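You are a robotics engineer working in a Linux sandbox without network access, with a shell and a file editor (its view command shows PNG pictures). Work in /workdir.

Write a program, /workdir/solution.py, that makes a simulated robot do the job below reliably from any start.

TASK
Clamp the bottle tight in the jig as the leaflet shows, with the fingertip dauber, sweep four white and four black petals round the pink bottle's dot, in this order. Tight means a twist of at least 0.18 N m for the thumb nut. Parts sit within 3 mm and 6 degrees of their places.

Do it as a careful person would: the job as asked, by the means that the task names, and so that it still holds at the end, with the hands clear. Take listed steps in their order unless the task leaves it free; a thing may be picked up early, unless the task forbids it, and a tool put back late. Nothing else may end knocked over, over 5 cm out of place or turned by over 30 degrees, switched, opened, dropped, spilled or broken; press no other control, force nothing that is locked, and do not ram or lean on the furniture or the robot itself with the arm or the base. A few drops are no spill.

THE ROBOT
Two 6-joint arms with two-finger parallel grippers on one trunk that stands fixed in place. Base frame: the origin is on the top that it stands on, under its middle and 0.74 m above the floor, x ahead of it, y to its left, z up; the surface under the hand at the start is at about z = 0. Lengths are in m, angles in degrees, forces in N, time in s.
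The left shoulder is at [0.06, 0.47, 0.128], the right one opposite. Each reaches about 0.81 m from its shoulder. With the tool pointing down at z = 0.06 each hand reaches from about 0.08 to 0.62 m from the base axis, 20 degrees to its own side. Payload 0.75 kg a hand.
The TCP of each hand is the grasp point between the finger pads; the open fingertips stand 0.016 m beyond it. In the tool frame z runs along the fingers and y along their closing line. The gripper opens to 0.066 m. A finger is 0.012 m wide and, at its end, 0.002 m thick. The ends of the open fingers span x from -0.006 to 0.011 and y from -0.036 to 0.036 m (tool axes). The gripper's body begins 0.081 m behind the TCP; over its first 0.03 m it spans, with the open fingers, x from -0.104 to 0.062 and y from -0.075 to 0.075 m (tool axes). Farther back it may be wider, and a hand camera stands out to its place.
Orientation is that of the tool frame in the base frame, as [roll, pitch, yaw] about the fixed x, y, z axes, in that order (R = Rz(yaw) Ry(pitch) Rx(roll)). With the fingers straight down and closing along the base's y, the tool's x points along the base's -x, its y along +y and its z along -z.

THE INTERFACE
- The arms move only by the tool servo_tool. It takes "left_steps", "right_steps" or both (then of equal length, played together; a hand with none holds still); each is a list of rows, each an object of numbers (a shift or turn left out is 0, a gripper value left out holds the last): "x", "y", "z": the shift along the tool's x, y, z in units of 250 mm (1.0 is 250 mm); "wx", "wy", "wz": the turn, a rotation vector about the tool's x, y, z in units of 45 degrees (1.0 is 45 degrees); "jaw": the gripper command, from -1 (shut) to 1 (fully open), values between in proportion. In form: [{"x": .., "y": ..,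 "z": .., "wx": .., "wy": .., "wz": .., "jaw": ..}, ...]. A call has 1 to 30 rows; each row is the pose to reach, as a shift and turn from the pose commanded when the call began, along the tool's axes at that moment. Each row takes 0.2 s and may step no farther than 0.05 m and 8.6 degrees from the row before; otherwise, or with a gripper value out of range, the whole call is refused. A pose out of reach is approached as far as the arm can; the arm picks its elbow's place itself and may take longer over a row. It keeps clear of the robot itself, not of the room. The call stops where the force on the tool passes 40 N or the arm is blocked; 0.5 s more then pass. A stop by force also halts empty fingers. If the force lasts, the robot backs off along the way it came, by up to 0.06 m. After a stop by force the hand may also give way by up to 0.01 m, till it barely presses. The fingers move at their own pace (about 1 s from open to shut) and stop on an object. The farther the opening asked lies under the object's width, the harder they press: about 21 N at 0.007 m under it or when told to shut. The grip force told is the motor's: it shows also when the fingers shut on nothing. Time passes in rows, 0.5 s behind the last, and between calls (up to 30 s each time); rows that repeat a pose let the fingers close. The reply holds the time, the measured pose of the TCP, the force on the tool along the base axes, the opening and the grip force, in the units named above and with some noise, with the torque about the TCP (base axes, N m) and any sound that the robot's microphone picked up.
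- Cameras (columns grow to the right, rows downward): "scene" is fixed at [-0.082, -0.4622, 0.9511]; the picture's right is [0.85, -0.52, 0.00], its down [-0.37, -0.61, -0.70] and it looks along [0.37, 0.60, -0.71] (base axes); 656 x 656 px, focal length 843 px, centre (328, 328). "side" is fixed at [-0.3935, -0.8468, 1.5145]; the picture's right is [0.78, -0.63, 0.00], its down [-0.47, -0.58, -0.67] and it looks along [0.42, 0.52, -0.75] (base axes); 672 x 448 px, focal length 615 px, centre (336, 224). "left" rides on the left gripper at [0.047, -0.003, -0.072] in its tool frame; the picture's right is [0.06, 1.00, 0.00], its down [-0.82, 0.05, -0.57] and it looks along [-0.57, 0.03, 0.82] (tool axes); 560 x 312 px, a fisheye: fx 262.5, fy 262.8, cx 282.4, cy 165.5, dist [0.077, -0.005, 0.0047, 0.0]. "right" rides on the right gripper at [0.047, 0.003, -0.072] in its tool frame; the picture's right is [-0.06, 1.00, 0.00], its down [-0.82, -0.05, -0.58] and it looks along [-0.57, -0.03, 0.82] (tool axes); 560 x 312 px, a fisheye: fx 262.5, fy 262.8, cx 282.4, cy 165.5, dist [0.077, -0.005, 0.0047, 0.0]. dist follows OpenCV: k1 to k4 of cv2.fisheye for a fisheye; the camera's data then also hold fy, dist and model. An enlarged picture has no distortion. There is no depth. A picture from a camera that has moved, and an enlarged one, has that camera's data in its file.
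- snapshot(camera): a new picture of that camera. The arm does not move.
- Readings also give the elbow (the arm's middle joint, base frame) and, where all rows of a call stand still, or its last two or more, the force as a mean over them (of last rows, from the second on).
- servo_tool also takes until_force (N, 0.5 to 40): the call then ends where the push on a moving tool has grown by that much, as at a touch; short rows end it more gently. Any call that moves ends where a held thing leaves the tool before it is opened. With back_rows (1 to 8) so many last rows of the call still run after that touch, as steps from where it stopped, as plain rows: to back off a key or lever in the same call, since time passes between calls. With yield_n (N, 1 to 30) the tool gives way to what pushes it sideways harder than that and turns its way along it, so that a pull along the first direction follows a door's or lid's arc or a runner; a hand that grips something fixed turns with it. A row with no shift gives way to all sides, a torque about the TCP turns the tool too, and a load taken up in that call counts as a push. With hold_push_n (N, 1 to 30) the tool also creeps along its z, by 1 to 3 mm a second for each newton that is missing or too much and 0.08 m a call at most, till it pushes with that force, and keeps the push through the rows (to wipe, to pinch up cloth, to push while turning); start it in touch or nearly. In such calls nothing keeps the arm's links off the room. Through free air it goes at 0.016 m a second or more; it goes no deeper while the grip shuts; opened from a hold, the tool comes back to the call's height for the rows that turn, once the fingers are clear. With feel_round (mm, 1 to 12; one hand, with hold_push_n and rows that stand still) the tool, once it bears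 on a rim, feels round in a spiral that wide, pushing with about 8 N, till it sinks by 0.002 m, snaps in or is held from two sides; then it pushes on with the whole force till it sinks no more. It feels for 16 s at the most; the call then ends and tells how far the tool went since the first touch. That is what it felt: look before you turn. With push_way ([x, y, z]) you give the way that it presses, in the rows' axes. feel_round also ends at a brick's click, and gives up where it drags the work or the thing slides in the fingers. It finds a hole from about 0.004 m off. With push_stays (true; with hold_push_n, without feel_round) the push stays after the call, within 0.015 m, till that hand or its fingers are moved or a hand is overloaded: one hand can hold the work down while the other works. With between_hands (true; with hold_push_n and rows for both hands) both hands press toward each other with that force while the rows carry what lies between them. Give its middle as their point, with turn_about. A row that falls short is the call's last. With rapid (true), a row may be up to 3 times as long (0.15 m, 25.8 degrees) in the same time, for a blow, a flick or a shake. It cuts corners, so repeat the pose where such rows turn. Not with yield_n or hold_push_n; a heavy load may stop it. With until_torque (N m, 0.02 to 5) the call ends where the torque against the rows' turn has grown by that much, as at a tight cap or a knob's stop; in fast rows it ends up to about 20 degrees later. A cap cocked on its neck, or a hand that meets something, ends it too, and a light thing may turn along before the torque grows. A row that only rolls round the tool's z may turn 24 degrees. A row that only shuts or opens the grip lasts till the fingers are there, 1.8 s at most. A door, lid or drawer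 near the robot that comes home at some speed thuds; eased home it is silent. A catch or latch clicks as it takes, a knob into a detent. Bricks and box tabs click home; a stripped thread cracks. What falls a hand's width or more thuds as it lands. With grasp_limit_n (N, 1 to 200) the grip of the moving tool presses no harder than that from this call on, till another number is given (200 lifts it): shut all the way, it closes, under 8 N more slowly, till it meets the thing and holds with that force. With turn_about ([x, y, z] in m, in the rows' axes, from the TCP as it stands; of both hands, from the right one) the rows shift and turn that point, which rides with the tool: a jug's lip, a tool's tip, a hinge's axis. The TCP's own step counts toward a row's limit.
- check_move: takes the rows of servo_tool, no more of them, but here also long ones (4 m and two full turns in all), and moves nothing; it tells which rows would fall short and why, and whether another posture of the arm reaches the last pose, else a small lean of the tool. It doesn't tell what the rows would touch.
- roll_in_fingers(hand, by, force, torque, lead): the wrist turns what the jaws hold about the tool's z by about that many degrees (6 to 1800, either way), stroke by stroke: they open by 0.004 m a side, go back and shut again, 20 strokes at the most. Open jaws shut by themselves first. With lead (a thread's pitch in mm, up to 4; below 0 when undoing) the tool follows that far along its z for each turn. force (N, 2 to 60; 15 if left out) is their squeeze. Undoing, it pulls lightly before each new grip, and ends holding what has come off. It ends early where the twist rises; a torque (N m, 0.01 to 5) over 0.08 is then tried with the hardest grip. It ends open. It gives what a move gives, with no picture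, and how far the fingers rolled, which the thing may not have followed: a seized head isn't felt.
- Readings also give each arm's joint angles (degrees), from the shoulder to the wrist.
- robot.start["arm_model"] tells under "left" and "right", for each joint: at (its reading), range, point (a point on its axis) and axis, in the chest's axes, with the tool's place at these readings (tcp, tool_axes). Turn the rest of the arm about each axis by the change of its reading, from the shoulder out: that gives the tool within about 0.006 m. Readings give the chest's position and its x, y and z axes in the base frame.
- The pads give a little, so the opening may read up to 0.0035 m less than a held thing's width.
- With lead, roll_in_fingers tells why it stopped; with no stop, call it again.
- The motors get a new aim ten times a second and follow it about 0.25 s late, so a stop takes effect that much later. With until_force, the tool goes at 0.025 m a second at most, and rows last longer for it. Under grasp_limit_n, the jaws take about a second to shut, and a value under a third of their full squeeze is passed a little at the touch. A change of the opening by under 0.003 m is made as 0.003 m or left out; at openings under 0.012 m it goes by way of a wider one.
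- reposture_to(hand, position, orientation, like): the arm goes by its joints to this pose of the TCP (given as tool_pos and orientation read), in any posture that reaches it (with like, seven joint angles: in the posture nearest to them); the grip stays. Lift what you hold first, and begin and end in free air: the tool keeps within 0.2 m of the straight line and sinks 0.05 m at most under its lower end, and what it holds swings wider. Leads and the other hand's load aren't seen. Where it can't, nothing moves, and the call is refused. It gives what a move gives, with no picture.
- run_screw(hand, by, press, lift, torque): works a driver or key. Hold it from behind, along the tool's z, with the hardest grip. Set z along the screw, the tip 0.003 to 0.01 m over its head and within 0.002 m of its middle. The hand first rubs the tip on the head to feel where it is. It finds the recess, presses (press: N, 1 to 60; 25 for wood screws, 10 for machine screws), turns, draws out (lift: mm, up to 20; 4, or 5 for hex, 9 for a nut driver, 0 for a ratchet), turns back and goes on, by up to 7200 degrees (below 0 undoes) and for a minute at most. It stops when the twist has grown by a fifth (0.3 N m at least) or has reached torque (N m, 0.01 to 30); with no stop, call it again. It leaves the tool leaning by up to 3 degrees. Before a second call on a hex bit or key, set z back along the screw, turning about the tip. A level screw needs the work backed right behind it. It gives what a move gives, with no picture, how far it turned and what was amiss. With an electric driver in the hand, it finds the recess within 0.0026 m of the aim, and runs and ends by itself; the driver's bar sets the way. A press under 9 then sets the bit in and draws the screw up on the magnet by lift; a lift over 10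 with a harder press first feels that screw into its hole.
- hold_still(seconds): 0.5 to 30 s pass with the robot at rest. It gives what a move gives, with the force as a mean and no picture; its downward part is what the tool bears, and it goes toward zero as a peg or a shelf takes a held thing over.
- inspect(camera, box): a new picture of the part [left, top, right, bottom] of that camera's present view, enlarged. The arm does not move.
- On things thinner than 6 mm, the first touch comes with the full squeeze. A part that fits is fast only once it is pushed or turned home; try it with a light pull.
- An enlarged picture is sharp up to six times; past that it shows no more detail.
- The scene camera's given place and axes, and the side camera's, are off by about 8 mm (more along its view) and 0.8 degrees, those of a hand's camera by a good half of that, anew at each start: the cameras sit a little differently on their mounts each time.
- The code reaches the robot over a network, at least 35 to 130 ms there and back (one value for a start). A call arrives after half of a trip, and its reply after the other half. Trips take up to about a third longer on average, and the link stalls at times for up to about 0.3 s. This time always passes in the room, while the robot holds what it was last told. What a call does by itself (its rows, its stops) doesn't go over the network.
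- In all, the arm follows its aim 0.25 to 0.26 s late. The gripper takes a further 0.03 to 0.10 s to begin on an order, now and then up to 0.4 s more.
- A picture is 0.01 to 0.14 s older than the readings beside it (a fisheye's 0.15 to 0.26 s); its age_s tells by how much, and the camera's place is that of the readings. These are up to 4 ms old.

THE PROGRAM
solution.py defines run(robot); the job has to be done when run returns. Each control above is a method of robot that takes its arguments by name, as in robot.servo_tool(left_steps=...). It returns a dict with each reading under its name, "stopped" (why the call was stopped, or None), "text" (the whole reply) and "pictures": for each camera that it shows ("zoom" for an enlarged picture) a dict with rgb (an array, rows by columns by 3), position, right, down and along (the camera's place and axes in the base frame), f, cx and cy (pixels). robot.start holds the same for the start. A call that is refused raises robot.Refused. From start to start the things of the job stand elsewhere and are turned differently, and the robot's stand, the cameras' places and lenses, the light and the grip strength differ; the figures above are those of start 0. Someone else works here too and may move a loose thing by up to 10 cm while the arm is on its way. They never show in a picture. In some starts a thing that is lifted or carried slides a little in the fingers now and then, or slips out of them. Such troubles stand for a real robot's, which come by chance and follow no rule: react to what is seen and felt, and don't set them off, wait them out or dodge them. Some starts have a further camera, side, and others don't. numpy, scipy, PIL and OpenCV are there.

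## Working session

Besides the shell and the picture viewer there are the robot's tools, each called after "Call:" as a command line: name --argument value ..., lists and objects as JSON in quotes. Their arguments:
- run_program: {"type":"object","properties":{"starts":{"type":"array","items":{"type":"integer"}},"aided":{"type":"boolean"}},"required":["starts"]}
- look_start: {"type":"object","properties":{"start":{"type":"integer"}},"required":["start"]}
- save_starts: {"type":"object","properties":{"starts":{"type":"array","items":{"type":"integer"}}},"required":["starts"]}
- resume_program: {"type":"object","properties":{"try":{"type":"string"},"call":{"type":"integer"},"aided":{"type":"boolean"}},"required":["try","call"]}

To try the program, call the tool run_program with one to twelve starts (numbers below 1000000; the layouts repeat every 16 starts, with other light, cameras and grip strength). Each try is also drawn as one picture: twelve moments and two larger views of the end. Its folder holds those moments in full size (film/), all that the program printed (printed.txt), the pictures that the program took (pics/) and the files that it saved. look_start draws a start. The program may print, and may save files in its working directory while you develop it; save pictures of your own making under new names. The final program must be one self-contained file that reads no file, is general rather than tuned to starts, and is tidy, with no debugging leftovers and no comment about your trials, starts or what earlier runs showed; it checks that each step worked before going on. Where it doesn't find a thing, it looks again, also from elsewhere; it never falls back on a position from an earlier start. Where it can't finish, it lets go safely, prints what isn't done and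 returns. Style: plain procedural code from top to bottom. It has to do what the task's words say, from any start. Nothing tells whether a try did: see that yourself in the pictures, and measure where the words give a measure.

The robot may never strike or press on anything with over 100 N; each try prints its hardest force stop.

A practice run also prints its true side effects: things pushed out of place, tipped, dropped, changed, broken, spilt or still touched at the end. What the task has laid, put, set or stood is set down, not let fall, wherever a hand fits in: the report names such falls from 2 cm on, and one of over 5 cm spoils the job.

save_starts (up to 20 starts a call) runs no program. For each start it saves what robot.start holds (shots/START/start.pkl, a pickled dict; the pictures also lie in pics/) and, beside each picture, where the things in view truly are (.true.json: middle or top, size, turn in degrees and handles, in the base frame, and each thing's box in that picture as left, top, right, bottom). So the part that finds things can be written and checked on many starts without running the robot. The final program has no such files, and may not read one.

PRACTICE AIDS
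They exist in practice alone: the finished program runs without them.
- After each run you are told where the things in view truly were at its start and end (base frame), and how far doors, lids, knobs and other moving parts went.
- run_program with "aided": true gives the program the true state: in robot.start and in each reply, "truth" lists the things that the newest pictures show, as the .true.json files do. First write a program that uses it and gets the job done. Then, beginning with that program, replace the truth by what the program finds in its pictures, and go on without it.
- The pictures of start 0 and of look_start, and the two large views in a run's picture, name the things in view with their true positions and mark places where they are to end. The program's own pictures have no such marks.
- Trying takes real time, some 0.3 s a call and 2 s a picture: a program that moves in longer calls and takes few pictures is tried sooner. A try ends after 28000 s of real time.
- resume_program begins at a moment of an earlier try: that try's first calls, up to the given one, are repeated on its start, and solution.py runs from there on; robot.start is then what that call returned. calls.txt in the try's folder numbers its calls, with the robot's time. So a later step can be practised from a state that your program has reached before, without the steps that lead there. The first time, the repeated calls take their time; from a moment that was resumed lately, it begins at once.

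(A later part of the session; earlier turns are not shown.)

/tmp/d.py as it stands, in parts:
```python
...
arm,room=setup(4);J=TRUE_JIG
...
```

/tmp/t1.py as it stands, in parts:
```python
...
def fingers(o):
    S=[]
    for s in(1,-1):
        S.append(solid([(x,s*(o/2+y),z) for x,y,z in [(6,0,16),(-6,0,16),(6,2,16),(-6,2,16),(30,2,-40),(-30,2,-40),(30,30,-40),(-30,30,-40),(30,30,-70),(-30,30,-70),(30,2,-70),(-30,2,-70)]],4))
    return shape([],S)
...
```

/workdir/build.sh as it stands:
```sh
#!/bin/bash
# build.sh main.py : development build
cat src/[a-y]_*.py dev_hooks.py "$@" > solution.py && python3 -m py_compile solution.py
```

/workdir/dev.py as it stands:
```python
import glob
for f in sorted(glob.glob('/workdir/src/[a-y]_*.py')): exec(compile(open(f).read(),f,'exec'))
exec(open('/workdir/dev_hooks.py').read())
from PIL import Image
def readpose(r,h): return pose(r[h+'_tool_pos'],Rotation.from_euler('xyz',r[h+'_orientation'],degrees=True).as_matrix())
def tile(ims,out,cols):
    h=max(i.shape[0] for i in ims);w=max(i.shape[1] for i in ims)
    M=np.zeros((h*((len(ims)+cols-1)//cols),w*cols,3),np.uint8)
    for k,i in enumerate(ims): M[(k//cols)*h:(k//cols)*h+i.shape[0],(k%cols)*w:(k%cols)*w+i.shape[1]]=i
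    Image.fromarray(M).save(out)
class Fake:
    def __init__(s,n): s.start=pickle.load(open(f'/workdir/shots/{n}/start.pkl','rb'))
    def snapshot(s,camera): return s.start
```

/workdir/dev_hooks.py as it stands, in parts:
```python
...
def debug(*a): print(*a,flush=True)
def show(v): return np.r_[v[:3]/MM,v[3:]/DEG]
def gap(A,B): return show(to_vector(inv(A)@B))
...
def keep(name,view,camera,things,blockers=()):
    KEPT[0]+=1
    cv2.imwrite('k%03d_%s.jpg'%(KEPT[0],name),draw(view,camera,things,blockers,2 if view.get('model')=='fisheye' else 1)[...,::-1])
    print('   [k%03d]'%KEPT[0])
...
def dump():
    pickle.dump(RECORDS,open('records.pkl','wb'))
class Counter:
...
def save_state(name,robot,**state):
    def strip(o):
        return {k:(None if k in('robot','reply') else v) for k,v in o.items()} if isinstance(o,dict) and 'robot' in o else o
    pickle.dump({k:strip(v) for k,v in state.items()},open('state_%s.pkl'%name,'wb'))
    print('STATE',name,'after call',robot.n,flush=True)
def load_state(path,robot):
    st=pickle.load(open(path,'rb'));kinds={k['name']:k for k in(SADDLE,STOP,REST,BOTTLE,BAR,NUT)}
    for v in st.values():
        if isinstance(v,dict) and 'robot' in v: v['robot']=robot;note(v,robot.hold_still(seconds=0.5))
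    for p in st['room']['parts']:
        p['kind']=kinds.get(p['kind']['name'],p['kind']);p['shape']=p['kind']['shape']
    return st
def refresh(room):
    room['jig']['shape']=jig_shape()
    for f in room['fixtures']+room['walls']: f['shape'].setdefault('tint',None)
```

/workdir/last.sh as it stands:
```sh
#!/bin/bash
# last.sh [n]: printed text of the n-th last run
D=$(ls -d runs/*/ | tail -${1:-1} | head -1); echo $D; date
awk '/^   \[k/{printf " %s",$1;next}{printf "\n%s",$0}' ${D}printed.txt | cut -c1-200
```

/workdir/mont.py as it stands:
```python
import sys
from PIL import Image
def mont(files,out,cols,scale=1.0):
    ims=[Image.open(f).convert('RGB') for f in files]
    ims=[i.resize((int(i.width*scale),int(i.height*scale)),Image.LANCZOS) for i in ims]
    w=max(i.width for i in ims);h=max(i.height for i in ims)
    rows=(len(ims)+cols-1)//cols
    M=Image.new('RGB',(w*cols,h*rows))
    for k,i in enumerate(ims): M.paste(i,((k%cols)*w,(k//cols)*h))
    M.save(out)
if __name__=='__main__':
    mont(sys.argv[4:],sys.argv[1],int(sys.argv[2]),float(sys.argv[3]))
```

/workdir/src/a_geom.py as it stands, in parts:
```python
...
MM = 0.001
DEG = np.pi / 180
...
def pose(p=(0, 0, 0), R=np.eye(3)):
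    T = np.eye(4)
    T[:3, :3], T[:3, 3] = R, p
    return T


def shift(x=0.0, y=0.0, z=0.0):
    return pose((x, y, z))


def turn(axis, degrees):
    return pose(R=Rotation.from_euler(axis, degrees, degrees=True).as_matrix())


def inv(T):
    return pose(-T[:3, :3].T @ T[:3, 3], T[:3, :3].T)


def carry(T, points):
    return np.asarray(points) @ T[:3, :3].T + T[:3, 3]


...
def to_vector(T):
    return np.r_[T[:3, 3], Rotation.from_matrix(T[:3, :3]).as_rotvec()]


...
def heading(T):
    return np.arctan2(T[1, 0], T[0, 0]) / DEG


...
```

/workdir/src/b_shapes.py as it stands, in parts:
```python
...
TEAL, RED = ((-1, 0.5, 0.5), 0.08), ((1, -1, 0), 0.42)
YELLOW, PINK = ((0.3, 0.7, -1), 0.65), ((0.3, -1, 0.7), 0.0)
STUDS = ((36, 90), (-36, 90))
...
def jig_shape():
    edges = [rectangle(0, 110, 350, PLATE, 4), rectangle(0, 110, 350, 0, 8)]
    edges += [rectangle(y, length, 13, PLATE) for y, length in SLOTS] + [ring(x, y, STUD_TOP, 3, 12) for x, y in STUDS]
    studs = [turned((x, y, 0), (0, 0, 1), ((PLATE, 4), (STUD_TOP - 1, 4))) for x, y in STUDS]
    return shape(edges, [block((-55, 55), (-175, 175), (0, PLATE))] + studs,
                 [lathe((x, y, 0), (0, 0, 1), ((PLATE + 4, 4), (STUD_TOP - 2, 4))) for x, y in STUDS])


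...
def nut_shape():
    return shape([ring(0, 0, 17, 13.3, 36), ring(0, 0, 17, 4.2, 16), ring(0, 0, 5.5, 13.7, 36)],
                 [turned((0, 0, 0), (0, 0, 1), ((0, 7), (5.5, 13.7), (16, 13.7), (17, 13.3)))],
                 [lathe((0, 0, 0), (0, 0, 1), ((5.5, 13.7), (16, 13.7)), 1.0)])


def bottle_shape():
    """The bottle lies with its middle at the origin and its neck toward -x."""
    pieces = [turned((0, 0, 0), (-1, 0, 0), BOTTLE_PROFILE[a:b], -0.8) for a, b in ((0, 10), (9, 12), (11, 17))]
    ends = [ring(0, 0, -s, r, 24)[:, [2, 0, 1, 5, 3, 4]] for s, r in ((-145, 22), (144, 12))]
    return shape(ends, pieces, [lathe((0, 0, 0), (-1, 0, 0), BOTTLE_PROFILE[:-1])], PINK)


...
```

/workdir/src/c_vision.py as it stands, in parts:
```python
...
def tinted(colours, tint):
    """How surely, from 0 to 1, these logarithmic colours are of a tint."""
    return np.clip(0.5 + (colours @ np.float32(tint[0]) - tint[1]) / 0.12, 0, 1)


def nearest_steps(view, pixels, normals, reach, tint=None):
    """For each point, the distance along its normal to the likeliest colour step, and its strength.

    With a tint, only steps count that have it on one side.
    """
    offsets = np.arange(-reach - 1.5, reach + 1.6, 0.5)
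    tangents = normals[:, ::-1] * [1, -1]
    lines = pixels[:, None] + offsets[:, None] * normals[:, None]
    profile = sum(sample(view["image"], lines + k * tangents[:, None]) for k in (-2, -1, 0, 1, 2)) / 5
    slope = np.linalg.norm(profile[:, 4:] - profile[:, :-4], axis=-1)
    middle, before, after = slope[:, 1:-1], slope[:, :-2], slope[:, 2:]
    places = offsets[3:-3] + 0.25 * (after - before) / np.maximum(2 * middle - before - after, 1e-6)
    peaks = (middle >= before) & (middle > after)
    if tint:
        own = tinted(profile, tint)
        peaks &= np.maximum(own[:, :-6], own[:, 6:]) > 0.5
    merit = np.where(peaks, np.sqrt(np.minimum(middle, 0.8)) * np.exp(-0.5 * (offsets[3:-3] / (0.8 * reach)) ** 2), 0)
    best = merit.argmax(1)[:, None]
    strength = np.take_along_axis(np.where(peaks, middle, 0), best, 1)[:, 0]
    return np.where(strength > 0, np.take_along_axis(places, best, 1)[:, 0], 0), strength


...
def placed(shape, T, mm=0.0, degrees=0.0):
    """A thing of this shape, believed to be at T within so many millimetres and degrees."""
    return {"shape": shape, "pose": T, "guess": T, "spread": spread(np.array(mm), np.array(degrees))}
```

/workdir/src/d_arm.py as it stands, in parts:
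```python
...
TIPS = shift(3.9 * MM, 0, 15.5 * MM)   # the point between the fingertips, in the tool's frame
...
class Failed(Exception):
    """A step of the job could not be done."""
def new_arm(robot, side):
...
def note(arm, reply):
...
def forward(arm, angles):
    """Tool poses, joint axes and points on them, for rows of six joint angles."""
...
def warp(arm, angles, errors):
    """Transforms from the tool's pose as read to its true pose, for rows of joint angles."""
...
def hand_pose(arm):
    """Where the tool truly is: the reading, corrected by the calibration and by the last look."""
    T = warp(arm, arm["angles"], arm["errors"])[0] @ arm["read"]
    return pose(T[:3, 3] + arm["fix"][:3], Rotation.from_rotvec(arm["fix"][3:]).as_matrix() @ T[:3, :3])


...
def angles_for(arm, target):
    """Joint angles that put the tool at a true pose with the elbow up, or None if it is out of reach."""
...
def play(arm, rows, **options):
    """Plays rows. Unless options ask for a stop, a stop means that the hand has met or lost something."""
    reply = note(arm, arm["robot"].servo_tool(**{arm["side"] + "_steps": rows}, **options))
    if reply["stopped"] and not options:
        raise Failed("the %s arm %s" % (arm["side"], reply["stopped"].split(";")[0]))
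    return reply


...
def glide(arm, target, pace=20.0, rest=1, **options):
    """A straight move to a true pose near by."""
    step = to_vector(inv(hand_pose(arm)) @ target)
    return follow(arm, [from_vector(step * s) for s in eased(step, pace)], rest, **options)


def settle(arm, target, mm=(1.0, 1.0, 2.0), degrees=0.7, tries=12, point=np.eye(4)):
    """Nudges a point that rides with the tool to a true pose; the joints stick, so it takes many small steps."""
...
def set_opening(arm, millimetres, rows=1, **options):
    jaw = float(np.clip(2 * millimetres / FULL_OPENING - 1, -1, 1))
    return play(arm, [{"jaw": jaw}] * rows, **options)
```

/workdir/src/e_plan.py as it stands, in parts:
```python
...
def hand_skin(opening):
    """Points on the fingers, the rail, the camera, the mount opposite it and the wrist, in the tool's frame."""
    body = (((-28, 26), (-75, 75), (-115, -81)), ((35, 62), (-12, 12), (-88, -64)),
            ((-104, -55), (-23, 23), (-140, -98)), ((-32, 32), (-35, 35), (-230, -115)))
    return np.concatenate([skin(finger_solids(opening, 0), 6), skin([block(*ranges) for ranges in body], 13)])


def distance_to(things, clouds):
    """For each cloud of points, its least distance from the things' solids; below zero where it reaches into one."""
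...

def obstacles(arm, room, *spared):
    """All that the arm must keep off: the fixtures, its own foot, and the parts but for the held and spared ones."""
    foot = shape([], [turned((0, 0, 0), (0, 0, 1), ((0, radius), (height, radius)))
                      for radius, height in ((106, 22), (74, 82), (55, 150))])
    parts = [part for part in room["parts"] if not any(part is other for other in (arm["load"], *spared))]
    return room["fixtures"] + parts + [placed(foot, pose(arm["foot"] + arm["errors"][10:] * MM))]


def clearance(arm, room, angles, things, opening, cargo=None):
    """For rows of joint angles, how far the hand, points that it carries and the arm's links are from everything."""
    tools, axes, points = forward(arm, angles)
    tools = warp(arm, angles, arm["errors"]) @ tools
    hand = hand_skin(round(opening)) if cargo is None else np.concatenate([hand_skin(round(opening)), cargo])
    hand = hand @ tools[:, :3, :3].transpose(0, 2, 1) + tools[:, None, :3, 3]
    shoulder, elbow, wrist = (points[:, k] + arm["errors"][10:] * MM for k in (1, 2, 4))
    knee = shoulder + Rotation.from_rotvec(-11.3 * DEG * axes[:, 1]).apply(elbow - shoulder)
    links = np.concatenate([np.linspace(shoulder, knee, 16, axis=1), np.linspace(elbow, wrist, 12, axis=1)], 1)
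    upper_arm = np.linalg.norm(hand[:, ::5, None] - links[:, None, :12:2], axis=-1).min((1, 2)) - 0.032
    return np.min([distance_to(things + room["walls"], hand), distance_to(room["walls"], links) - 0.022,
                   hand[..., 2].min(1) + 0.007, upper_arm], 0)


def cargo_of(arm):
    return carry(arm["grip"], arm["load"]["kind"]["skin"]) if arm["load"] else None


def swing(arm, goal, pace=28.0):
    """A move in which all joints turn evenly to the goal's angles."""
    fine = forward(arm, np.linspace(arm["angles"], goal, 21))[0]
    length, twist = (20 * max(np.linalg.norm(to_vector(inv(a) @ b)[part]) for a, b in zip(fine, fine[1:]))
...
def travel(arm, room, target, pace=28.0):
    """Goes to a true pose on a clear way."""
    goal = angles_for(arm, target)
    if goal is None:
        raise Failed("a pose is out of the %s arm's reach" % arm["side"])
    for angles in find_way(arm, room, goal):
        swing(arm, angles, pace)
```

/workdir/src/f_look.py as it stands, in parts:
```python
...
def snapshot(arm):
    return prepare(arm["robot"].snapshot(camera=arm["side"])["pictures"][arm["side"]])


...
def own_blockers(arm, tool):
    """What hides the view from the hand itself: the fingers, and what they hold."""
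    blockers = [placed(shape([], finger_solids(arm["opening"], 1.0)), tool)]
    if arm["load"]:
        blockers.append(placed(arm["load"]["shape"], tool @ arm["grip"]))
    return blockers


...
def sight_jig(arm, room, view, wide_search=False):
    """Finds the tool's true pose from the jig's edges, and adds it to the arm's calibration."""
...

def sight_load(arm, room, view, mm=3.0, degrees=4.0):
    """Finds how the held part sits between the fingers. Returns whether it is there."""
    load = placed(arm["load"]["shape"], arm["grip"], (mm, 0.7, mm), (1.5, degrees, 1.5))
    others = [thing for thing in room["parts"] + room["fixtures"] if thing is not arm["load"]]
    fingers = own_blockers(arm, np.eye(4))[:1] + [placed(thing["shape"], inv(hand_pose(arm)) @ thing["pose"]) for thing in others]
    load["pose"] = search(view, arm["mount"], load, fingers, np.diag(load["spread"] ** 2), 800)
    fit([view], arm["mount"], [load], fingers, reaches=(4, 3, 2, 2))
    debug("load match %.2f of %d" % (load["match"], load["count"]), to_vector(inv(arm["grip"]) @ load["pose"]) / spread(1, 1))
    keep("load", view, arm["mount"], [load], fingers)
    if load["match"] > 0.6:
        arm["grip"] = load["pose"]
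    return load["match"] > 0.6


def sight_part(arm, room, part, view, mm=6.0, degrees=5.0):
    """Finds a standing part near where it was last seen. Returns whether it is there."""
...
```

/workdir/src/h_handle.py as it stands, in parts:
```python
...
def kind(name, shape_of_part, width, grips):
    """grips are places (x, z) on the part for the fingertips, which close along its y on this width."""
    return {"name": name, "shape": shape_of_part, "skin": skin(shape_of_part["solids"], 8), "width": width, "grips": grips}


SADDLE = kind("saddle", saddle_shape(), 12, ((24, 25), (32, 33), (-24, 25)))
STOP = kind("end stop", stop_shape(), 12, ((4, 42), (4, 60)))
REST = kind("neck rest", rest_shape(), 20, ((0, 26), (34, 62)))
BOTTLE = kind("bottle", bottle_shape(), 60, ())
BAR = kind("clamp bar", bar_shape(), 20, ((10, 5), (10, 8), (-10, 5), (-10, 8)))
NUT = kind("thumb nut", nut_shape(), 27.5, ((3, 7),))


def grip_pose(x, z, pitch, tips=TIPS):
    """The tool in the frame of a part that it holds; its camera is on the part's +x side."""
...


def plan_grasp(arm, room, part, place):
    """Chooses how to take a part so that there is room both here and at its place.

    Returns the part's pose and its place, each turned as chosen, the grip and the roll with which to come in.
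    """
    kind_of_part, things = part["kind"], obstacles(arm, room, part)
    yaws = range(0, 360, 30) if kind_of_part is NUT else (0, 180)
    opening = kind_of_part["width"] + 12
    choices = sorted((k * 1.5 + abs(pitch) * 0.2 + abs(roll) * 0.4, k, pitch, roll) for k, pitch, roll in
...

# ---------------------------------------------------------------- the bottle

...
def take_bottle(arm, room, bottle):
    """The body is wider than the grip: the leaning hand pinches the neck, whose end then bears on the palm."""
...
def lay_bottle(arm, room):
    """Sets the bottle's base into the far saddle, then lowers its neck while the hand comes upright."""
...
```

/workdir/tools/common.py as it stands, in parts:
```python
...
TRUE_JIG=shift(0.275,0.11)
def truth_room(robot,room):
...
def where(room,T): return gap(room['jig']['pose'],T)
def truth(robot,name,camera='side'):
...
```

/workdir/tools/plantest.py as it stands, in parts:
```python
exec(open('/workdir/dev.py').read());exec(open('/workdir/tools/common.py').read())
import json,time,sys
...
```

```bash
cd /workdir; cat > /tmp/c4.py <<'EOF'
exec(open('/workdir/dev.py').read())
B=pickle.load(open('/tmp/B.pkl','rb'))
arm=new_arm(Fake(0),'left')
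T=np.array([(t+o[5][o[6]-1])/2 for o,t in B]);Q=[angles_for(arm,t) for t in T]
ok=np.array([q is not None for q in Q]);print(ok.sum(),len(ok))
T=T[ok];Q=np.array([q for q in Q if q is not None]);bear=np.array([o[0] for o,t in B])[ok]
pickle.dump((T,Q,bear),open('/tmp/B2.pkl','wb'))
tools,axes,points=forward(arm,Q)
sh,el,wr=points[:,1],points[:,2],points[:,4]
knee=sh+Rotation.from_rotvec(-11.3*DEG*axes[:,1]).apply(el-sh)
foot=sh*[1,1,0]
def seg(P,A,Bq):
    d=(Bq-A)[:,None];s=np.clip(((P-A[:,None])*d).sum(-1)/np.maximum((d*d).sum(-1),1e-12),0,1)
    return np.linalg.norm(P-A[:,None]-s[...,None]*d,axis=-1)
H=hand_skin(66)@T[:,:3,:3].transpose(0,2,1)+T[:,None,:3,3]
pc=lambda d:np.percentile(d/MM,[0,2,10,25,50,75,90,100]).round(0)
print('upper',pc(seg(H,sh,knee).min(1)))
for h in(0,.02,.06,.1,.128): print('base',h,pc(seg(H,foot,foot+[0,0,h]).min(1)))
for nm,P in dict(rail=[[0,.075,-.09],[0,-.075,-.09]],rail2=[[0,.05,-.09],[0,-.05,-.09]],mount=[[-.1,0,-.11]],cam=[[.06,0,-.075]],tip=[[0,0,.015]],tips=[[0,.033,.015],[0,-.033,.015]]).items():
    P=np.array(P)@T[:,:3,:3].transpose(0,2,1)+T[:,None,:3,3]
    print(nm,'up',pc(seg(P,sh,knee).min(1)),'base',pc(seg(P,foot,foot+[0,0,.07]).min(1)))
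def model(p,T=T):
    S=p[:12].reshape(3,4);out=[]
    for s in S:
        P=np.array([s[:3],s[:3]*[1,-1,1]])*MM@T[:,:3,:3].transpose(0,2,1)+T[:,None,:3,3]
        out+= [seg(P,foot,foot+[0,0,p[12]*MM]).min(1)/MM-s[3]-p[13], seg(P,sh,knee).min(1)/MM-s[3]-p[14]]
    return np.array(out)
best=None
rng=np.random.default_rng(0)
for k in range(12):
    p0=np.r_[0,50,-80,40, -70,0,-110,30, 0,20,0,10, 60,70,40]+rng.normal(0,12,15)
    r=least_squares(lambda p:np.r_[model(p).min(0),p[11]*.01],p0,loss='soft_l1',f_scale=2)
    if best is None or r.cost<best.cost: best=r
print(best.x.round(0),pc(best.fun*MM),np.bincount(model(best.x).argmin(0)))
EOF
python3 /tmp/c4.py
```

```text
643 643
upper [ 47.  69.  79.  93. 105. 116. 126. 145.]
base 0 [ 81.  97. 104. 111. 119. 128. 135. 143.]
base 0.02 [ 81.  95. 101. 107. 113. 120. 125. 133.]
base 0.06 [ 69.  79.  96. 102. 107. 111. 113. 119.]
base 0.1 [ 55.  71.  85.  95. 102. 108. 111. 119.]
base 0.128 [ 47.  67.  79.  91. 101. 107. 111. 119.]
rail up [ 82.  99. 111. 125. 141. 157. 174. 202.] base [108. 116. 131. 143. 157. 171. 184. 213.]
rail2 up [102. 120. 128. 138. 150. 164. 176. 195.] base [128. 135. 143. 151. 162. 174. 185. 206.]
mount up [ 66.  97. 131. 175. 236. 259. 274. 298.] base [ 95. 129. 163. 199. 241. 260. 268. 286.]
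cam up [ 66.  81. 106. 136. 175. 207. 223. 245.] base [ 71.  92. 115. 145. 180. 207. 216. 229.]
tip up [107. 118. 141. 157. 171. 184. 194. 215.] base [ 90.  99. 111. 121. 135. 144. 154. 177.]
tips up [ 77. 101. 123. 137. 153. 162. 173. 194.] base [ 70.  91. 104. 109. 115. 121. 130. 153.]
[ 22.  57. -85.  29. -25. -57. -50.  14.   3.  35.  -7.  23.  60. 100.  54.] [-30. -16.  -8.  -4.  -0.   4.   7.  26.] [ 60   0  72   0 511]
```

```bash
cd /workdir; cat > /tmp/c5.py <<'EOF'
exec(open('/workdir/dev.py').read())
arm=new_arm(Fake(0),'left');T,Q,bear=pickle.load(open('/tmp/B2.pkl','rb'))
H=(hand_skin(66)@T[:,:3,:3].transpose(0,2,1)+T[:,None,:3,3]-arm['foot'])/MM
r=np.hypot(H[...,0],H[...,1]);b=np.degrees(np.arctan2(H[...,1],H[...,0]));z=H[...,2]
print('free space inner boundary: min radius by z and bearing')
for z0 in range(-10,200,10):
    print('%4d'%z0,[int(r[(z>=z0)&(z<z0+10)&(b>=b0)&(b<b0+15)].min(initial=999)) for b0 in range(-105,45,15)])
EOF
python3 /tmp/c5.py
```

```text
free space inner boundary: min radius by z and bearing
 -10 [100, 113, 81, 105, 108, 99, 103, 110, 105, 103]
   0 [95, 85, 82, 93, 103, 94, 95, 91, 98, 96]
  10 [98, 87, 86, 92, 101, 97, 96, 92, 96, 103]
  20 [101, 90, 91, 101, 106, 102, 97, 98, 105, 108]
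  30 [101, 91, 96, 104, 108, 107, 99, 100, 107, 114]
  40 [104, 96, 97, 105, 110, 107, 101, 101, 110, 113]
  50 [104, 96, 96, 105, 110, 108, 102, 101, 109, 113]
  60 [100, 92, 94, 103, 104, 105, 99, 101, 106, 106]
  70 [97, 90, 89, 98, 83, 91, 95, 96, 91, 107]
  80 [92, 66, 65, 65, 69, 74, 83, 67, 71, 73]
  90 [92, 65, 66, 64, 66, 65, 88, 65, 68, 73]
 100 [87, 65, 65, 66, 69, 67, 67, 67, 67, 73]
 110 [69, 71, 72, 63, 65, 69, 68, 69, 69, 94]
 120 [70, 73, 69, 65, 68, 64, 46, 51, 71, 71]
 130 [72, 69, 71, 71, 63, 57, 47, 52, 72, 72]
 140 [60, 70, 70, 67, 64, 59, 48, 59, 71, 72]
 150 [57, 51, 67, 52, 58, 57, 49, 61, 63, 66]
 160 [64, 63, 64, 53, 59, 59, 60, 61, 58, 56]
 170 [55, 53, 67, 55, 61, 62, 51, 59, 50, 54]
 180 [65, 64, 67, 56, 62, 65, 69, 67, 52, 46]
 190 [67, 65, 67, 61, 48, 40, 46, 70, 58, 46]
```

```bash
cd /workdir; python3 - <<'EOF'
import re
p='src/e_plan.py';s=open(p).read()
old=s[s.index('def obstacles('):s.index('def cargo_of')]
new='''def obstacles(arm, room, *spared):
    """All that the arm must keep off: the fixtures, and the parts but for the held and spared ones."""
    return room["fixtures"] + [part for part in room["parts"] if not any(part is other for other in (arm["load"], *spared))]


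def off_foot(points):
    """How far points, given from the arm's foot, are from the space that the robot keeps free round that foot."""
    radius, height = np.hypot(points[..., 0], points[..., 1]), points[..., 2]
    return np.minimum(np.maximum(radius - 0.106, height - 0.076), np.maximum(radius - 0.068, height - 0.17)).min(-1)


def clearance(arm, room, angles, things, opening, cargo=None):
    """For rows of joint angles, how far the hand, points that it carries and the arm's links are from everything."""
    tools, axes, points = forward(arm, angles)
    true = warp(arm, angles, arm["errors"]) @ tools
    own = hand_skin(round(opening))
    hand = (own if cargo is None else np.concatenate([own, cargo])) @ true[:, :3, :3].transpose(0, 2, 1) + true[:, None, :3, 3]
    own = own @ tools[:, :3, :3].transpose(0, 2, 1) + tools[:, None, :3, 3]
    shoulder, elbow, wrist = points[:, 1], points[:, 2], points[:, 4]
    knee = shoulder + Rotation.from_rotvec(-11.3 * DEG * axes[:, 1]).apply(elbow - shoulder)
    links = np.concatenate([np.linspace(shoulder, knee, 16, axis=1), np.linspace(elbow, wrist, 12, axis=1)], 1)
    upper_arm = np.linalg.norm(own[:, ::5, None] - links[:, None, :12:2], axis=-1).min((1, 2)) - 0.05
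    foot_error = arm["errors"][10:] * MM
    return np.min([distance_to(things + room["walls"], hand), distance_to(room["walls"], links + foot_error) - 0.022,
                   hand[..., 2].min(1) + 0.007, upper_arm, off_foot(own - arm["foot"]),
                   off_foot(hand - arm["foot"] - foot_error) + 0.008], 0)


'''
s=s.replace(old,new);open(p,'w').write(s)

p='src/h_handle.py';s=open(p).read()
a=s.index('def plan_grasp');b=s.index('# ---------------------------------------------------------------- the bottle')
new='''def crampedness(arm, room, things, tool, opening):
    """A cost for working at a tool pose: it grows as room runs out there, just above it and on the way in."""
    way = [angles_for(arm, T) for T in (tool, shift(z=0.025) @ tool, tool @ shift(z=-0.04))]
    if any(angles is None for angles in way):
        return np.inf
    room_left, wrist = clearance(arm, room, np.array(way), things, opening).min() / MM, abs(way[0][5])
    return 3 * max(10 - room_left, 0) + 10 * max(3 - room_left, 0) + wrist / 100 + max(wrist - 155, 0) / 2


def yaws_of(part):
    return range(0, 360, 30) if part["kind"] is NUT else (0, 180)


def best_turn(arm, room, part, place, grip):
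    """The cost of putting a part in its place with this grip, and the turn of the part that keeps it lowest."""
    things, opening = obstacles(arm, room, part), part["kind"]["width"] + 12
    return min((crampedness(arm, room, things, place @ turn("z", yaw) @ grip, opening), yaw) for yaw in yaws_of(part))


def plan_grasp(arm, room, part, place):
    """Chooses how to take a part so that there is room for the hand here and, if possible, at its place.

    Turns the part's frame to suit. Returns the grip and the sideways lean with which to come in.
    """
    grips, opening = part["kind"]["grips"], part["kind"]["width"] + 12
    things = obstacles(arm, room, part)
    rolls = (0,) if part["pose"][2, 3] > 3 * MM else (0, 8, -8, 15, -15, 22, -22, 28, -28)
    choices = sorted((k * 1.5 + abs(pitch) * 0.2 + abs(roll) * 0.4, k, pitch, roll)
                     for k, pitch, roll in product(range(len(grips)), (0, 10, -10, 20, -20, 30, -30), rolls))
    best, put_costs = (90,), {}
    for cost, k, pitch, roll in choices:
        if cost > best[0]:
            break
        grip = grip_pose(*grips[k], pitch)
        if roll or (pitch and part["kind"] is NUT):
            cost += RESTAGING
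        else:
            if (k, pitch) not in put_costs:
                put_costs[k, pitch] = min(best_turn(arm, room, part, place, grip)[0], 2 * RESTAGING)
            cost += put_costs[k, pitch]
        for yaw in yaws_of(part) if cost < best[0] else ():
            tool = part["pose"] @ turn("z", yaw) @ grip @ TIPS @ turn("x", roll) @ inv(TIPS)
            best = min(best, (cost + crampedness(arm, room, things, tool, opening), yaw, k, pitch, roll))
    debug("grasp", np.array(best))
    if len(best) == 1:
        raise Failed("there is no room to take the " + part["kind"]["name"])
    _, yaw, k, pitch, roll = best
    part["pose"] = part["pose"] @ turn("z", yaw)
    return grip_pose(*grips[k], pitch) @ TIPS @ turn("x", roll) @ inv(TIPS), roll


def take(arm, room, part, place, rise=0.03):
    """Takes a part up and measures how it sits in the fingers."""
    grip, roll = plan_grasp(arm, room, part, place)
    name, width = part["kind"]["name"], part["kind"]["width"]
    set_opening(arm, width + 12, 4)
    travel(arm, room, part["pose"] @ grip @ shift(z=-0.06))
    for back, mm, degrees, nearer in ((0.06, 6, 5, 0.012), (0.012, 2, 2, 0.0)):
        if not sight_part(arm, room, part, snapshot(arm), mm, degrees):
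            raise Failed("the %s is not where it was" % name)
        settle(arm, part["pose"] @ grip @ shift(z=-back), (2, 1.5, 5), 1.0)
        glide(arm, part["pose"] @ grip @ shift(z=-nearer), 10)
    settle(arm, part["pose"] @ grip, (1.0, 1.0, 1.5), 1.0)
    debug("settled", gap(part["pose"] @ grip, hand_pose(arm)))
    if np.linalg.norm(to_vector(inv(part["pose"] @ grip) @ hand_pose(arm))[:3]) > 5 * MM:
        raise Failed("the hand does not get to the " + name)
    arm["grip"] = inv(hand_pose(arm)) @ part["pose"]
    set_opening(arm, 0, 3)
    debug("closed", arm["opening"], arm["reply"][arm["side"] + "_grip_force"])
    if not width - 5 < arm["opening"] < width + 6:
        raise Failed("the fingers missed the " + name)
    arm["load"] = part
    sight_load(arm, room, snapshot(arm), roll=abs(roll))
    glide(arm, shift(z=rise) @ hand_pose(arm), 8)
    check_load(arm, room, snapshot(arm), roll=abs(roll))


def check_load(arm, room, view, roll=0.0):
    """Measures the held part, if need be with a wider search, and fails if it is gone."""
    if arm["opening"] < arm["load"]["kind"]["width"] - 5 or not (sight_load(arm, room, view, roll=roll)
                                                               or sight_load(arm, room, view, 6, 12, roll)):
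        raise Failed("the %s has slipped in the fingers" % arm["load"]["kind"]["name"])


# ---------------------------------------------------------------- setting a part down

def off_place(arm, place):
    """How far the held part is from a place, in that place's axes."""
    return to_vector(inv(place) @ hand_pose(arm) @ arm["grip"])


def push_down(arm, force, rows=3, **options):
    down = hand_pose(arm)[2, :3] * -1
    reply = play(arm, [{}] * rows, hold_push_n=force, push_way=down.tolist(), **options)
    debug("   push:", reply["stopped"], reply["t"], arm["force"])
    return reply


def draw_back(arm, height):
    """Draws the fingers back along their length until their tips are above a height."""
    for _ in range(4):
        tips = hand_pose(arm) @ TIPS
        if tips[2, 3] < height:
            glide(arm, hand_pose(arm) @ shift(z=(height + 0.008 - tips[2, 3]) / tips[2, 2]), 12)


def let_go(arm, opening):
    """Opens the fingers and draws them back until they are clear of the part."""
    part, arm["load"] = arm["load"], None
    part["pose"] = hand_pose(arm) @ arm["grip"]
    set_opening(arm, opening, 3)
    draw_back(arm, carry(part["pose"], part["kind"]["skin"])[:, 2].max() + 0.02)


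def free_spot(arm, room):
    """The roomiest place on the table near by where the held part can stand and be taken from straight above."""
    part, here = arm["load"], hand_pose(arm)[:3, 3]
    things, opening = obstacles(arm, room), part["kind"]["width"] + 30
    spots = np.array([pose(arm["foot"]) @ turn("z", bearing) @ shift(radius) @ turn("z", yaw) for bearing, radius, yaw
                      in product(range(-85, 10, 6), np.arange(0.22, 0.37, 0.02), range(0, 360, 45))])
    clouds = [np.concatenate([carry(spot, part["kind"]["skin"]), carry(spot @ inv(arm["grip"]), hand_skin(opening)[::4])])
              for spot in spots]
    merits = distance_to(things + room["walls"], np.array(clouds)) - 0.03 * np.linalg.norm(spots[:, :3, 3] - here, axis=1)
    upright = grip_pose(*part["kind"]["grips"][0], 0)
    return min(spots[np.argsort(-merits)[:40]], key=lambda spot: sum(
        crampedness(arm, room, things, spot @ grip, opening) for grip in (inv(arm["grip"]), upright)))


def set_aside(arm, room):
    """Stands the held part on a free spot of the table."""
    part, spot = arm["load"], free_spot(arm, room)
    debug("set aside at", where(room, spot))
    travel(arm, room, shift(z=0.03) @ spot @ inv(arm["grip"]))
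    check_load(arm, room, snapshot(arm))
    settle(arm, shift(z=0.006) @ spot, (4, 4, 2), 1.0, point=arm["grip"])
    push_down(arm, 3, 8)
    debug("down", show(off_place(arm, spot)))
    let_go(arm, part["kind"]["width"] + 12)
    part["pose"] = shift(*part["pose"][:2, 3]) @ turn("z", heading(part["pose"]))


def fetch(arm, room, part, place, rise=0.03):
    """Takes a part with a grip that suits its place, if need be by way of a free spot. Returns the place, turned to suit."""
    for _ in range(3):
        take(arm, room, part, place, rise)
        cost, yaw = best_turn(arm, room, part, place, inv(arm["grip"]))
        up = arm["grip"][:3, 2]
        askew = abs(up[1]) > np.sin(5 * DEG)
        if part["kind"] is NUT:
            askew = up[2] > -np.cos(4 * DEG) or abs(carry(arm["grip"], [0, 0, 0.01])[0]) > 3 * MM
        debug("fetched", cost, up, arm["grip"][:3, 3] / MM)
        if cost < 2 * RESTAGING and not askew:
            return place @ turn("z", yaw)
        set_aside(arm, room)
    raise Failed("the hand gets no good hold of the " + part["kind"]["name"])


# ---------------------------------------------------------------- putting a part into the jig

def look_at_both(arm, room):
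    """Measures the held part and the jig in one picture."""
    view = snapshot(arm)
    check_load(arm, room, view)
    sight_jig(arm, room, view)
    keep("both", view, hand_pose(arm) @ arm["mount"], [room["jig"]], own_blockers(arm, hand_pose(arm)) + [p for p in room["parts"] if p is not arm["load"]])


def line_up(arm, room, place, mouth):
    """Brings the held part to just above the mouth of its place, so many millimetres up."""
    for height, mm, degrees in ((7, (1.0, 1.0, 2.0), 0.7), (2.5, (0.6, 0.6, 1.2), 0.5)):
        look_at_both(arm, room)
        ok = settle(arm, shift(z=(mouth + height) * MM) @ place, mm, degrees, point=arm["grip"])
        debug("lined up", ok, show(off_place(arm, place)))


def put_in(arm, room, place, mouth):
    """Lowers the held part into its slot or over the studs; where it sticks, lifts it off and begins again."""
    part, above = arm["load"], shift(z=(mouth + 22) * MM) @ place
    travel(arm, room, above @ inv(arm["grip"]))
    for _ in range(4):
        line_up(arm, room, place, mouth)
        push_down(arm, 6, feel_round=3)
        debug("felt", show(off_place(arm, place)))
        for _ in range(4):
            before = off_place(arm, place)[2]
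            push_down(arm, 7, 15 if before > 0.01 else 5)
            if before - off_place(arm, place)[2] < 1.5 * MM:
                break
            debug("pushed", show(off_place(arm, place)))
        look_at_both(arm, room)
        debug("seen", show(off_place(arm, place)))
        if off_place(arm, place)[2] < 3 * MM:
            let_go(arm, part["kind"]["width"] + 12)
            part["pose"] = place
            sight_part(arm, room, part, snapshot(arm), 2, 2)
            return
        glide(arm, shift(z=above[2, 3] - (hand_pose(arm) @ arm["grip"])[2, 3]) @ hand_pose(arm), 6)
    raise Failed("the %s does not go into its place" % part["kind"]["name"])


'''
s=s[:a]+new+s[b:]
s=s.replace('''NUT = kind("thumb nut", nut_shape(), 27.5, ((3, 7),))
''','''NUT = kind("thumb nut", nut_shape(), 28, ((3.9, 6),))
RESTAGING = 15      # what it costs, in a grasp's plan, to set a part down once more
''')
s=s.replace('"bottle", bottle_shape(), 60','"bottle", bottle_shape(), 44')
open(p,'w').write(s)
p='src/f_look.py';s=open(p).read()
s=s.replace('def sight_load(arm, room, view, mm=3.0, degrees=4.0):','def sight_load(arm, room, view, mm=3.0, degrees=4.0, roll=0.0):')
s=s.replace('(mm, 0.7, mm), (1.5, degrees, 1.5))','(mm, 0.7 + roll / 10, mm), (1.5 + 0.6 * roll, degrees, 1.5))')
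open(p,'w').write(s)
EOF
cat > /tmp/p3.py <<'EOF'
exec(open('/workdir/dev.py').read());exec(open('/workdir/tools/common.py').read())
import json,time
def truth_of(n):
    T={}
    for f in glob.glob(f'shots/{n}/pics/*.true.json'):
        d=json.load(open(f))
        for t in (d if isinstance(d,list) else d.get('things',d.get('truth'))): T[(t['name'],tuple(t['centre']))]=t
    return list(T.values())
import io,contextlib
for n in range(16):
    R=Fake(n);R.start['truth']=truth_of(n);arm=new_arm(R,'left')
    jig=placed(jig_shape(),TRUE_JIG);room=dict(jig=jig);truth_room(R,room);J=TRUE_JIG;out=[];t0=time.time()
    for k,x,y,z in((SADDLE,0,-105,6),(SADDLE,0,-15,6),(STOP,0,-154,6),(STOP,0,154,6),(REST,0,90,18),(BOTTLE,0,0,72),(BAR,0,90,92),(NUT,36,90,106),(NUT,-36,90,106)):
        part=[p for p in room['parts'] if p['kind'] is k and 'done' not in p][0];place=J@shift(x*MM,y*MM,z*MM)
        if k is BOTTLE: place=place@turn('z',-90)
        else:
            b=io.StringIO()
            with contextlib.redirect_stdout(b):
                try: plan_grasp(arm,room,part,place)
                except Failed as e: print('FAIL')
            v=b.getvalue().replace('grasp','').replace('[','').replace(']','').split()
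            if 'FAIL' in v or float(v[0])>8: out.append(k['name'].split()[-1][:3]+'(%d,%d):'%tuple(part['pose'][:2,3]/MM)+','.join(x.rstrip('.') for x in v))
        part['pose']=place;part['done']=1
    print(n,'%.0fs'%(time.time()-t0),' '.join(out),flush=True)
EOF
cp /tmp/p3.py tools/p3.py; python3 /tmp/p3.py
```

```text
0 18s sad(499,213):20.22,0,1,0,-8 bar(203,470):29.4,0,3,10,-15 nut(463,581):21.59,30,0,30,0
1 20s res(462,560):23.3,180,0,-10,-15 bar(126,354):34.31,0,1,0,-22 nut(346,161):20.37,120,0,-20,0 nut(326,555):17.87,60,0,10,0
2 4s bar(388,556):9.24,0,1,10,0 nut(318,530):11.46,30,0,0,0
3 5s sad(395,562):13.42,180,2,20,0 nut(168,352):17.09,270,0,10,0
4 9s sad(300,547):18.31,0,0,0,-8 bar(213,516):20.94,180,1,0,8 nut(153,356):19.17,90,0,20,0
5 9s sad(440,569):22.38,0,0,-20,0 nut(234,580):20.52,90,0,20,0
6 15s sad(435,573):27.54,180,0,-30,-15 bar(325,563):26.08,180,1,-10,-15 nut(109,269):17.01,330,0,10,0
7 6s res(122,346):24.61,180,0,0,22
8 12s sad(476,555):25.64,0,0,-10,8 bar(290,554):15.36,0,1,20,0 nut(78,330):19.02,180,0,20,0
9 6s bar(242,548):19.81,0,1,0,-8
10 7s bar(455,569):21.07,0,1,-30,0 nut(243,562):17.9,300,0,10,0
11 5s sad(509,554):19.61,0,0,0,8
12 7s sad(423,563):19.58,180,2,20,0 bar(316,535):14.92,180,1,30,0
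13 4s nut(494,538):17.34,300,0,-10,0
14 8s sad(374,562):14.43,180,0,20,0 bar(147,301):11.28,180,1,20,0 nut(426,564):19.63,30,0,20,0
15 4s nut(141,289):17.07,270,0,10,0
```

```bash
cd /workdir; cat > src/i_nuts.py <<'EOF'

# ---------------------------------------------------------------- the thumb nuts

THREAD_PITCH = 1.25


def start_nut(arm, room, place):
    travel(arm, room, shift(z=0.039) @ place @ inv(arm["grip"]))
    line_up(arm, room, place, 17)
    push_down(arm, 4, 5)
    debug("on stud", show(off_place(arm, place)), arm["angles"])
    count = int(min(160 - arm["angles"][5], 240) / 20)
    r = play(arm, [{"wz": 20 * k / 45} for k in range(1, count + 1)], hold_push_n=4, until_torque=0.3)
    debug(r["text"])
    debug("turned", show(off_place(arm, place)), arm["angles"])
EOF
cat > /tmp/x6.py <<'EOF'
def run(robot):
    robot=Counter(robot)
    st=load_state('/workdir/runs/011_start0/state_bottle.pkl',robot);left,room=st['left'],st['room'];J=room['jig']['pose'];refresh(room)
    try:
        b=[p for p in room['parts'] if p['kind'] is BOTTLE][0];b['pose']=b['pose']@turn('z',-90)
        glide(left,shift(z=0.04)@hand_pose(left))
        take_bottle(left,room,b);truth(robot,'pink')
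        lay_bottle(left,room)
        save_state('bar',robot,left=left,room=room)
        part=[p for p in room['parts'] if p['kind'] is BAR][0]
        place=fetch(left,room,part,J@shift(0,.09,.092))
        put_in(left,room,place,31)
        save_state('nut',robot,left=left,room=room)
        part=[p for p in room['parts'] if p['kind'] is NUT][0]
        place=fetch(left,room,part,J@shift(-.036,.09,.106))
        save_state('nutheld',robot,left=left,room=room,place=place)
        start_nut(left,room,place)
        truth(robot,'nut')
        for k in range(4):
            r=note(left,robot.roll_in_fingers(hand='left',by=1800,force=15,torque=0.25,lead=1.25));print(r['text'])
            print(show(off_place(left,place)));truth(robot,'nut')
    except Failed as e: print('FAILED',e)
    finally: dump()
EOF
./build.sh tools/common.py /tmp/x6.py
```

```text
(no output)
```

Call:
resume_program --try "011_start0" --call 225 --aided true

```text
start 0: the program ran to its end; ended at 495 s after 56 calls; force stops 0; side effects: none; picture: runs/019_start0/film.png
truly, at the start (base frame, m): bottle saddle middle [0.499, 0.213, 0.023], turned 6.0 degrees; end stop middle [0.43, 0.485, 0.043], turned -90.0 degrees; bottle saddle middle [0.304, 0.399, 0.023], turned 152.0 degrees; end stop middle [0.43, 0.385, 0.043], turned -90.0 degrees; neck rest middle [0.177, 0.31, 0.037], turned -140.0 degrees; clamp bar middle [0.203, 0.471, 0.007], turned 158.0 degrees; pink bottle middle [0.43, 0.1, 0.04], turned 0.0 degrees; thumb nut middle [0.361, 0.246, 0.009], turned -58.0 degrees; thumb nut middle [0.463, 0.581, 0.009], turned -14.0 degrees; fingertip dauber middle [0.432, -0.125, 0.05], turned -90.0 degrees; drying rack middle [0.28, -0.285, 0.014], turned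 -90.0 degrees; resin palette middle [0.445, -0.273, 0.008], turned 82.0 degrees; drying rack leaflet middle [0.624, -0.335, 0.133], turned -90.0 degrees
truly, at the end (base frame, m): bottle saddle middle [0.275, 0.005, 0.029], turned 90.0 degrees; end stop middle [0.271, -0.045, 0.05], turned -90.0 degrees; bottle saddle middle [0.275, 0.094, 0.029], turned 90.0 degrees; end stop middle [0.275, 0.264, 0.045], turned -90.0 degrees; neck rest middle [0.274, 0.2, 0.055], turned -91.0 degrees; clamp bar middle [0.203, 0.471, 0.007], turned 158.0 degrees; pink bottle middle [0.275, 0.107, 0.073], turned 0.0 degrees; thumb nut middle [0.361, 0.246, 0.009], turned -58.0 degrees; thumb nut middle [0.463, 0.581, 0.009], turned -14.0 degrees; fingertip dauber middle [0.432, -0.125, 0.05], turned -90.0 degrees; drying rack middle [0.28, -0.285, 0.014], turned -90.0 degrees; resin palette middle [0.445, -0.273, 0.008], turned 82.0 degrees; drying rack leaflet middle [0.624, -0.335, 0.133], turned -90.0 degrees
way with 1 vias; gaps [20. 20. 20.]
jig match 0.94 of 213 [ 0.15  1.73  0.71 -0.31 -0.21  0.15]
bottle match 1.00 of 222 [-0.42  0.01  1.06  0.    0.24 -0.09]
   [k001]
jig match 0.96 of 172 [-0.44 -0.06  0.46  0.3  -0.16 -0.09]
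bottle match 0.99 of 155 [-0.15  0.11  0.29  0.   -0.09  0.11]
   [k002]
closed 51.2 [155.12  -9.43  41.35   0.12   0.12 -89.99]
lifted 50.7
load match 0.97 of 121 [-1.17  0.49  2.23  0.   -2.98  1.2 ]
   [k003]
held 50.7 -28.41321460279331 [-1.17  0.49  2.23  0.   -2.98  1.2 ]
   TRUTH [([0.43, 0.089, 0.165], 0.0, 77)]
load match 0.98 of 120 [0.24 0.06 0.04 0.   0.06 0.02]
   [k004]
jig match 0.90 of 83 [ 0.13 -0.25 -0.56  0.02  0.08 -0.05]
   [k005]
over [-5.81  0.71 13.63  0.48 -0.44  0.63] 50.7 -28.649483654538546
   TRUTH [([0.276, 0.111, 0.125], 0.0, 70)]
load match 0.92 of 115 [ 3.4   0.57 -0.24  0.   -1.15  1.04]
   [k006]
jig match 0.86 of 95 [-0.51 -0.31 -0.01  0.07 -0.09 -0.05]
   [k007]
low [ 1.12 -2.04 -4.28 -0.89 -1.58  0.96] 48.199999999999996 -32.041866867439694
   TRUTH [([0.273, 0.108, 0.083], 1.0, 84)]
   TRUTH [([0.275, 0.106, 0.084], 0.0, 83)]
down [-0.58  0.58  8.02  0.61 -0.39  0.15] 47.6
   TRUTH [([0.275, 0.108, 0.077], 0.0, 87)]
   push: None 456.6 [-0.67  0.78  4.28]
pushed [-0.27  0.8   2.64  0.75 -0.67 -0.07] 47.6
   TRUTH [([0.276, 0.108, 0.073], 0.0, 90)]
jig match 0.96 of 171 [ 0.65  0.34 -0.73  0.02  0.05  0.08]
bottle match 0.94 of 113 [ 2.26  0.35  1.79  0.    0.3  -0.11]
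   [k008]
   TRUTH [([0.275, 0.107, 0.073], 0.0, 89)]
STATE bar after call 48
grasp [ 28.46 180.     1.   -10.    15.  ]
way with 1 vias; gaps [20. 20. 20.]
clamp bar match 0.94 of 233 [ 0.97  0.08 -0.47  0.24  0.07 -0.17]
   [k009]
clamp bar match 0.64 of 254 [ 0.18  0.24 -0.28 -0.2  -0.09  0.01]
   [k010]
FAILED the clamp bar is not where it was
```

```bash
cd /workdir; ./last.sh | sed -n '/STATE bar/,$p'
```

```text
STATE bar after call 48
grasp [ 28.46 180.     1.   -10.    15.  ]
way with 1 vias; gaps [20. 20. 20.]
clamp bar match 0.94 of 233 [ 0.97  0.08 -0.47  0.24  0.07 -0.17] [k009]
clamp bar match 0.64 of 254 [ 0.18  0.24 -0.28 -0.2  -0.09  0.01] [k010]
FAILED the clamp bar is not where it was
```

```bash
cd /workdir; python3 mont.py /tmp/m.png 1 0.8 runs/019_start0/k009_part.jpg runs/019_start0/k010_part.jpg
```

```text
(no output)
```

View /tmp/m.png

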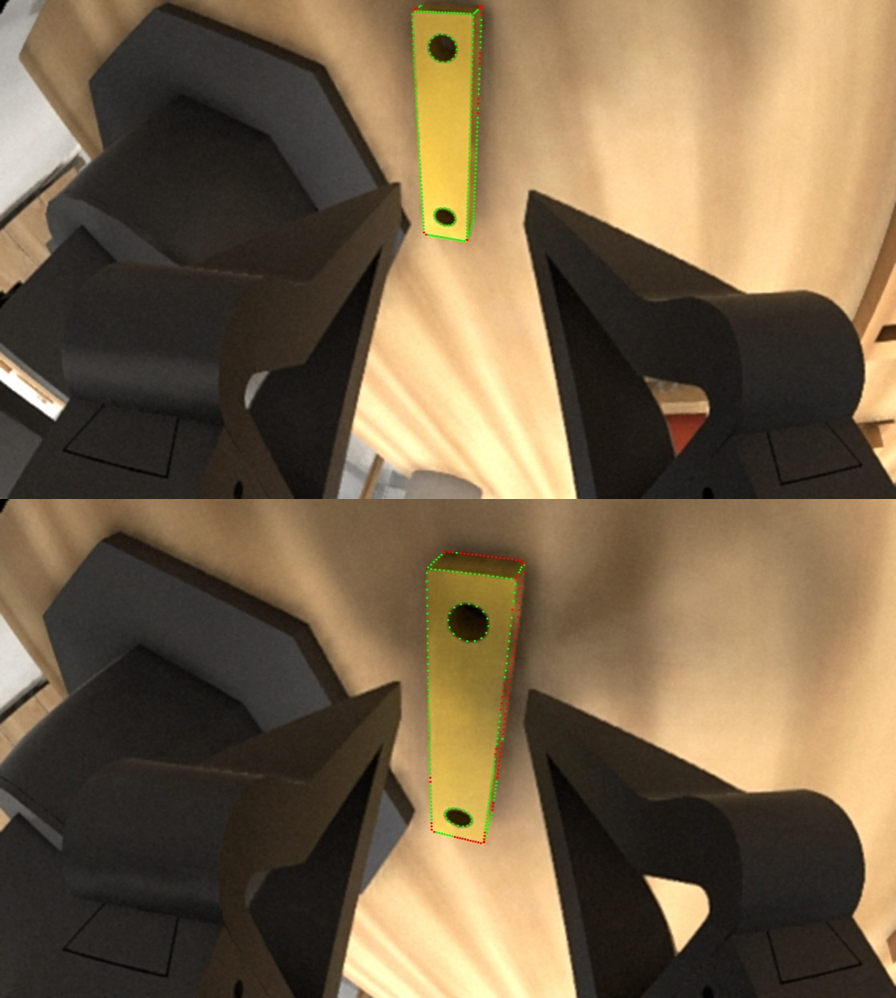

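```bash
cd /workdir; python3 - <<'EOF'
p='src/c_vision.py';s=open(p).read()
s=s.replace('''    if tint:
        own = tinted(profile, tint)
        peaks &= np.maximum(own[:, :-6], own[:, 6:]) > 0.5
    merit = np.where(peaks, np.sqrt(np.minimum(middle, 0.8)) * np.exp(-0.5 * (offsets[3:-3] / (0.8 * reach)) ** 2), 0)
''','''    merit = np.where(peaks, np.sqrt(np.minimum(middle, 0.8)) * np.exp(-0.5 * (offsets[3:-3] / (0.8 * reach)) ** 2), 0)
    if tint:
        own = tinted(profile, tint)
        merit *= 0.25 + 0.75 * np.maximum(own[:, :-6], own[:, 6:])
''').replace("With a tint, only steps count that have it on one side.","With a tint, steps that have it on one side are preferred.")
open(p,'w').write(s)
p='src/b_shapes.py';s=open(p).read()
s=s.replace("((0.3, 0.7, -1), 0.65)","((0.3, 0.7, -1), 0.58)");open(p,'w').write(s)
p='/tmp/x6.py';s=open(p).read()
a=s.index("        b=[p for");b=s.index("        part=[p for p in room['parts'] if p['kind'] is BAR]")
s=s[:a]+s[b:];s=s.replace('011_start0/state_bottle','019_start0/state_bar');open(p,'w').write(s)
EOF
./build.sh tools/common.py /tmp/x6.py; sed -n '270,276p' runs/019_start0/calls.txt | cut -c1-100; wc -l runs/019_start0/calls.txt; head -3 runs/019_start0/calls.txt | cut -c1-150
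```

```text
270 460.7 s servo_tool
271 461.9 s servo_tool
272 461.9 s snapshot
273 462.8 s snapshot
274 475.8 s servo_tool
275 482.7 s servo_tool
276 486.3 s servo_tool
281 runs/019_start0/calls.txt
1 0.1 s snapshot
2 8.7 s servo_tool
3 10.0 s servo_tool
```

```bash
cd /workdir; python3 - <<'EOF'
p='dev_hooks.py';s=open(p).read()
s=s.replace("pickle.dump({k:strip(v) for k,v in state.items()},","pickle.dump({'n':robot.n,**{k:strip(v) for k,v in state.items()}},")
s=s.replace("    for v in st.values():\n","    robot.n=st.get('n',273)\n    for v in st.values():\n")
open(p,'w').write(s)
EOF
./build.sh tools/common.py /tmp/x6.py
```

```text
(no output)
```

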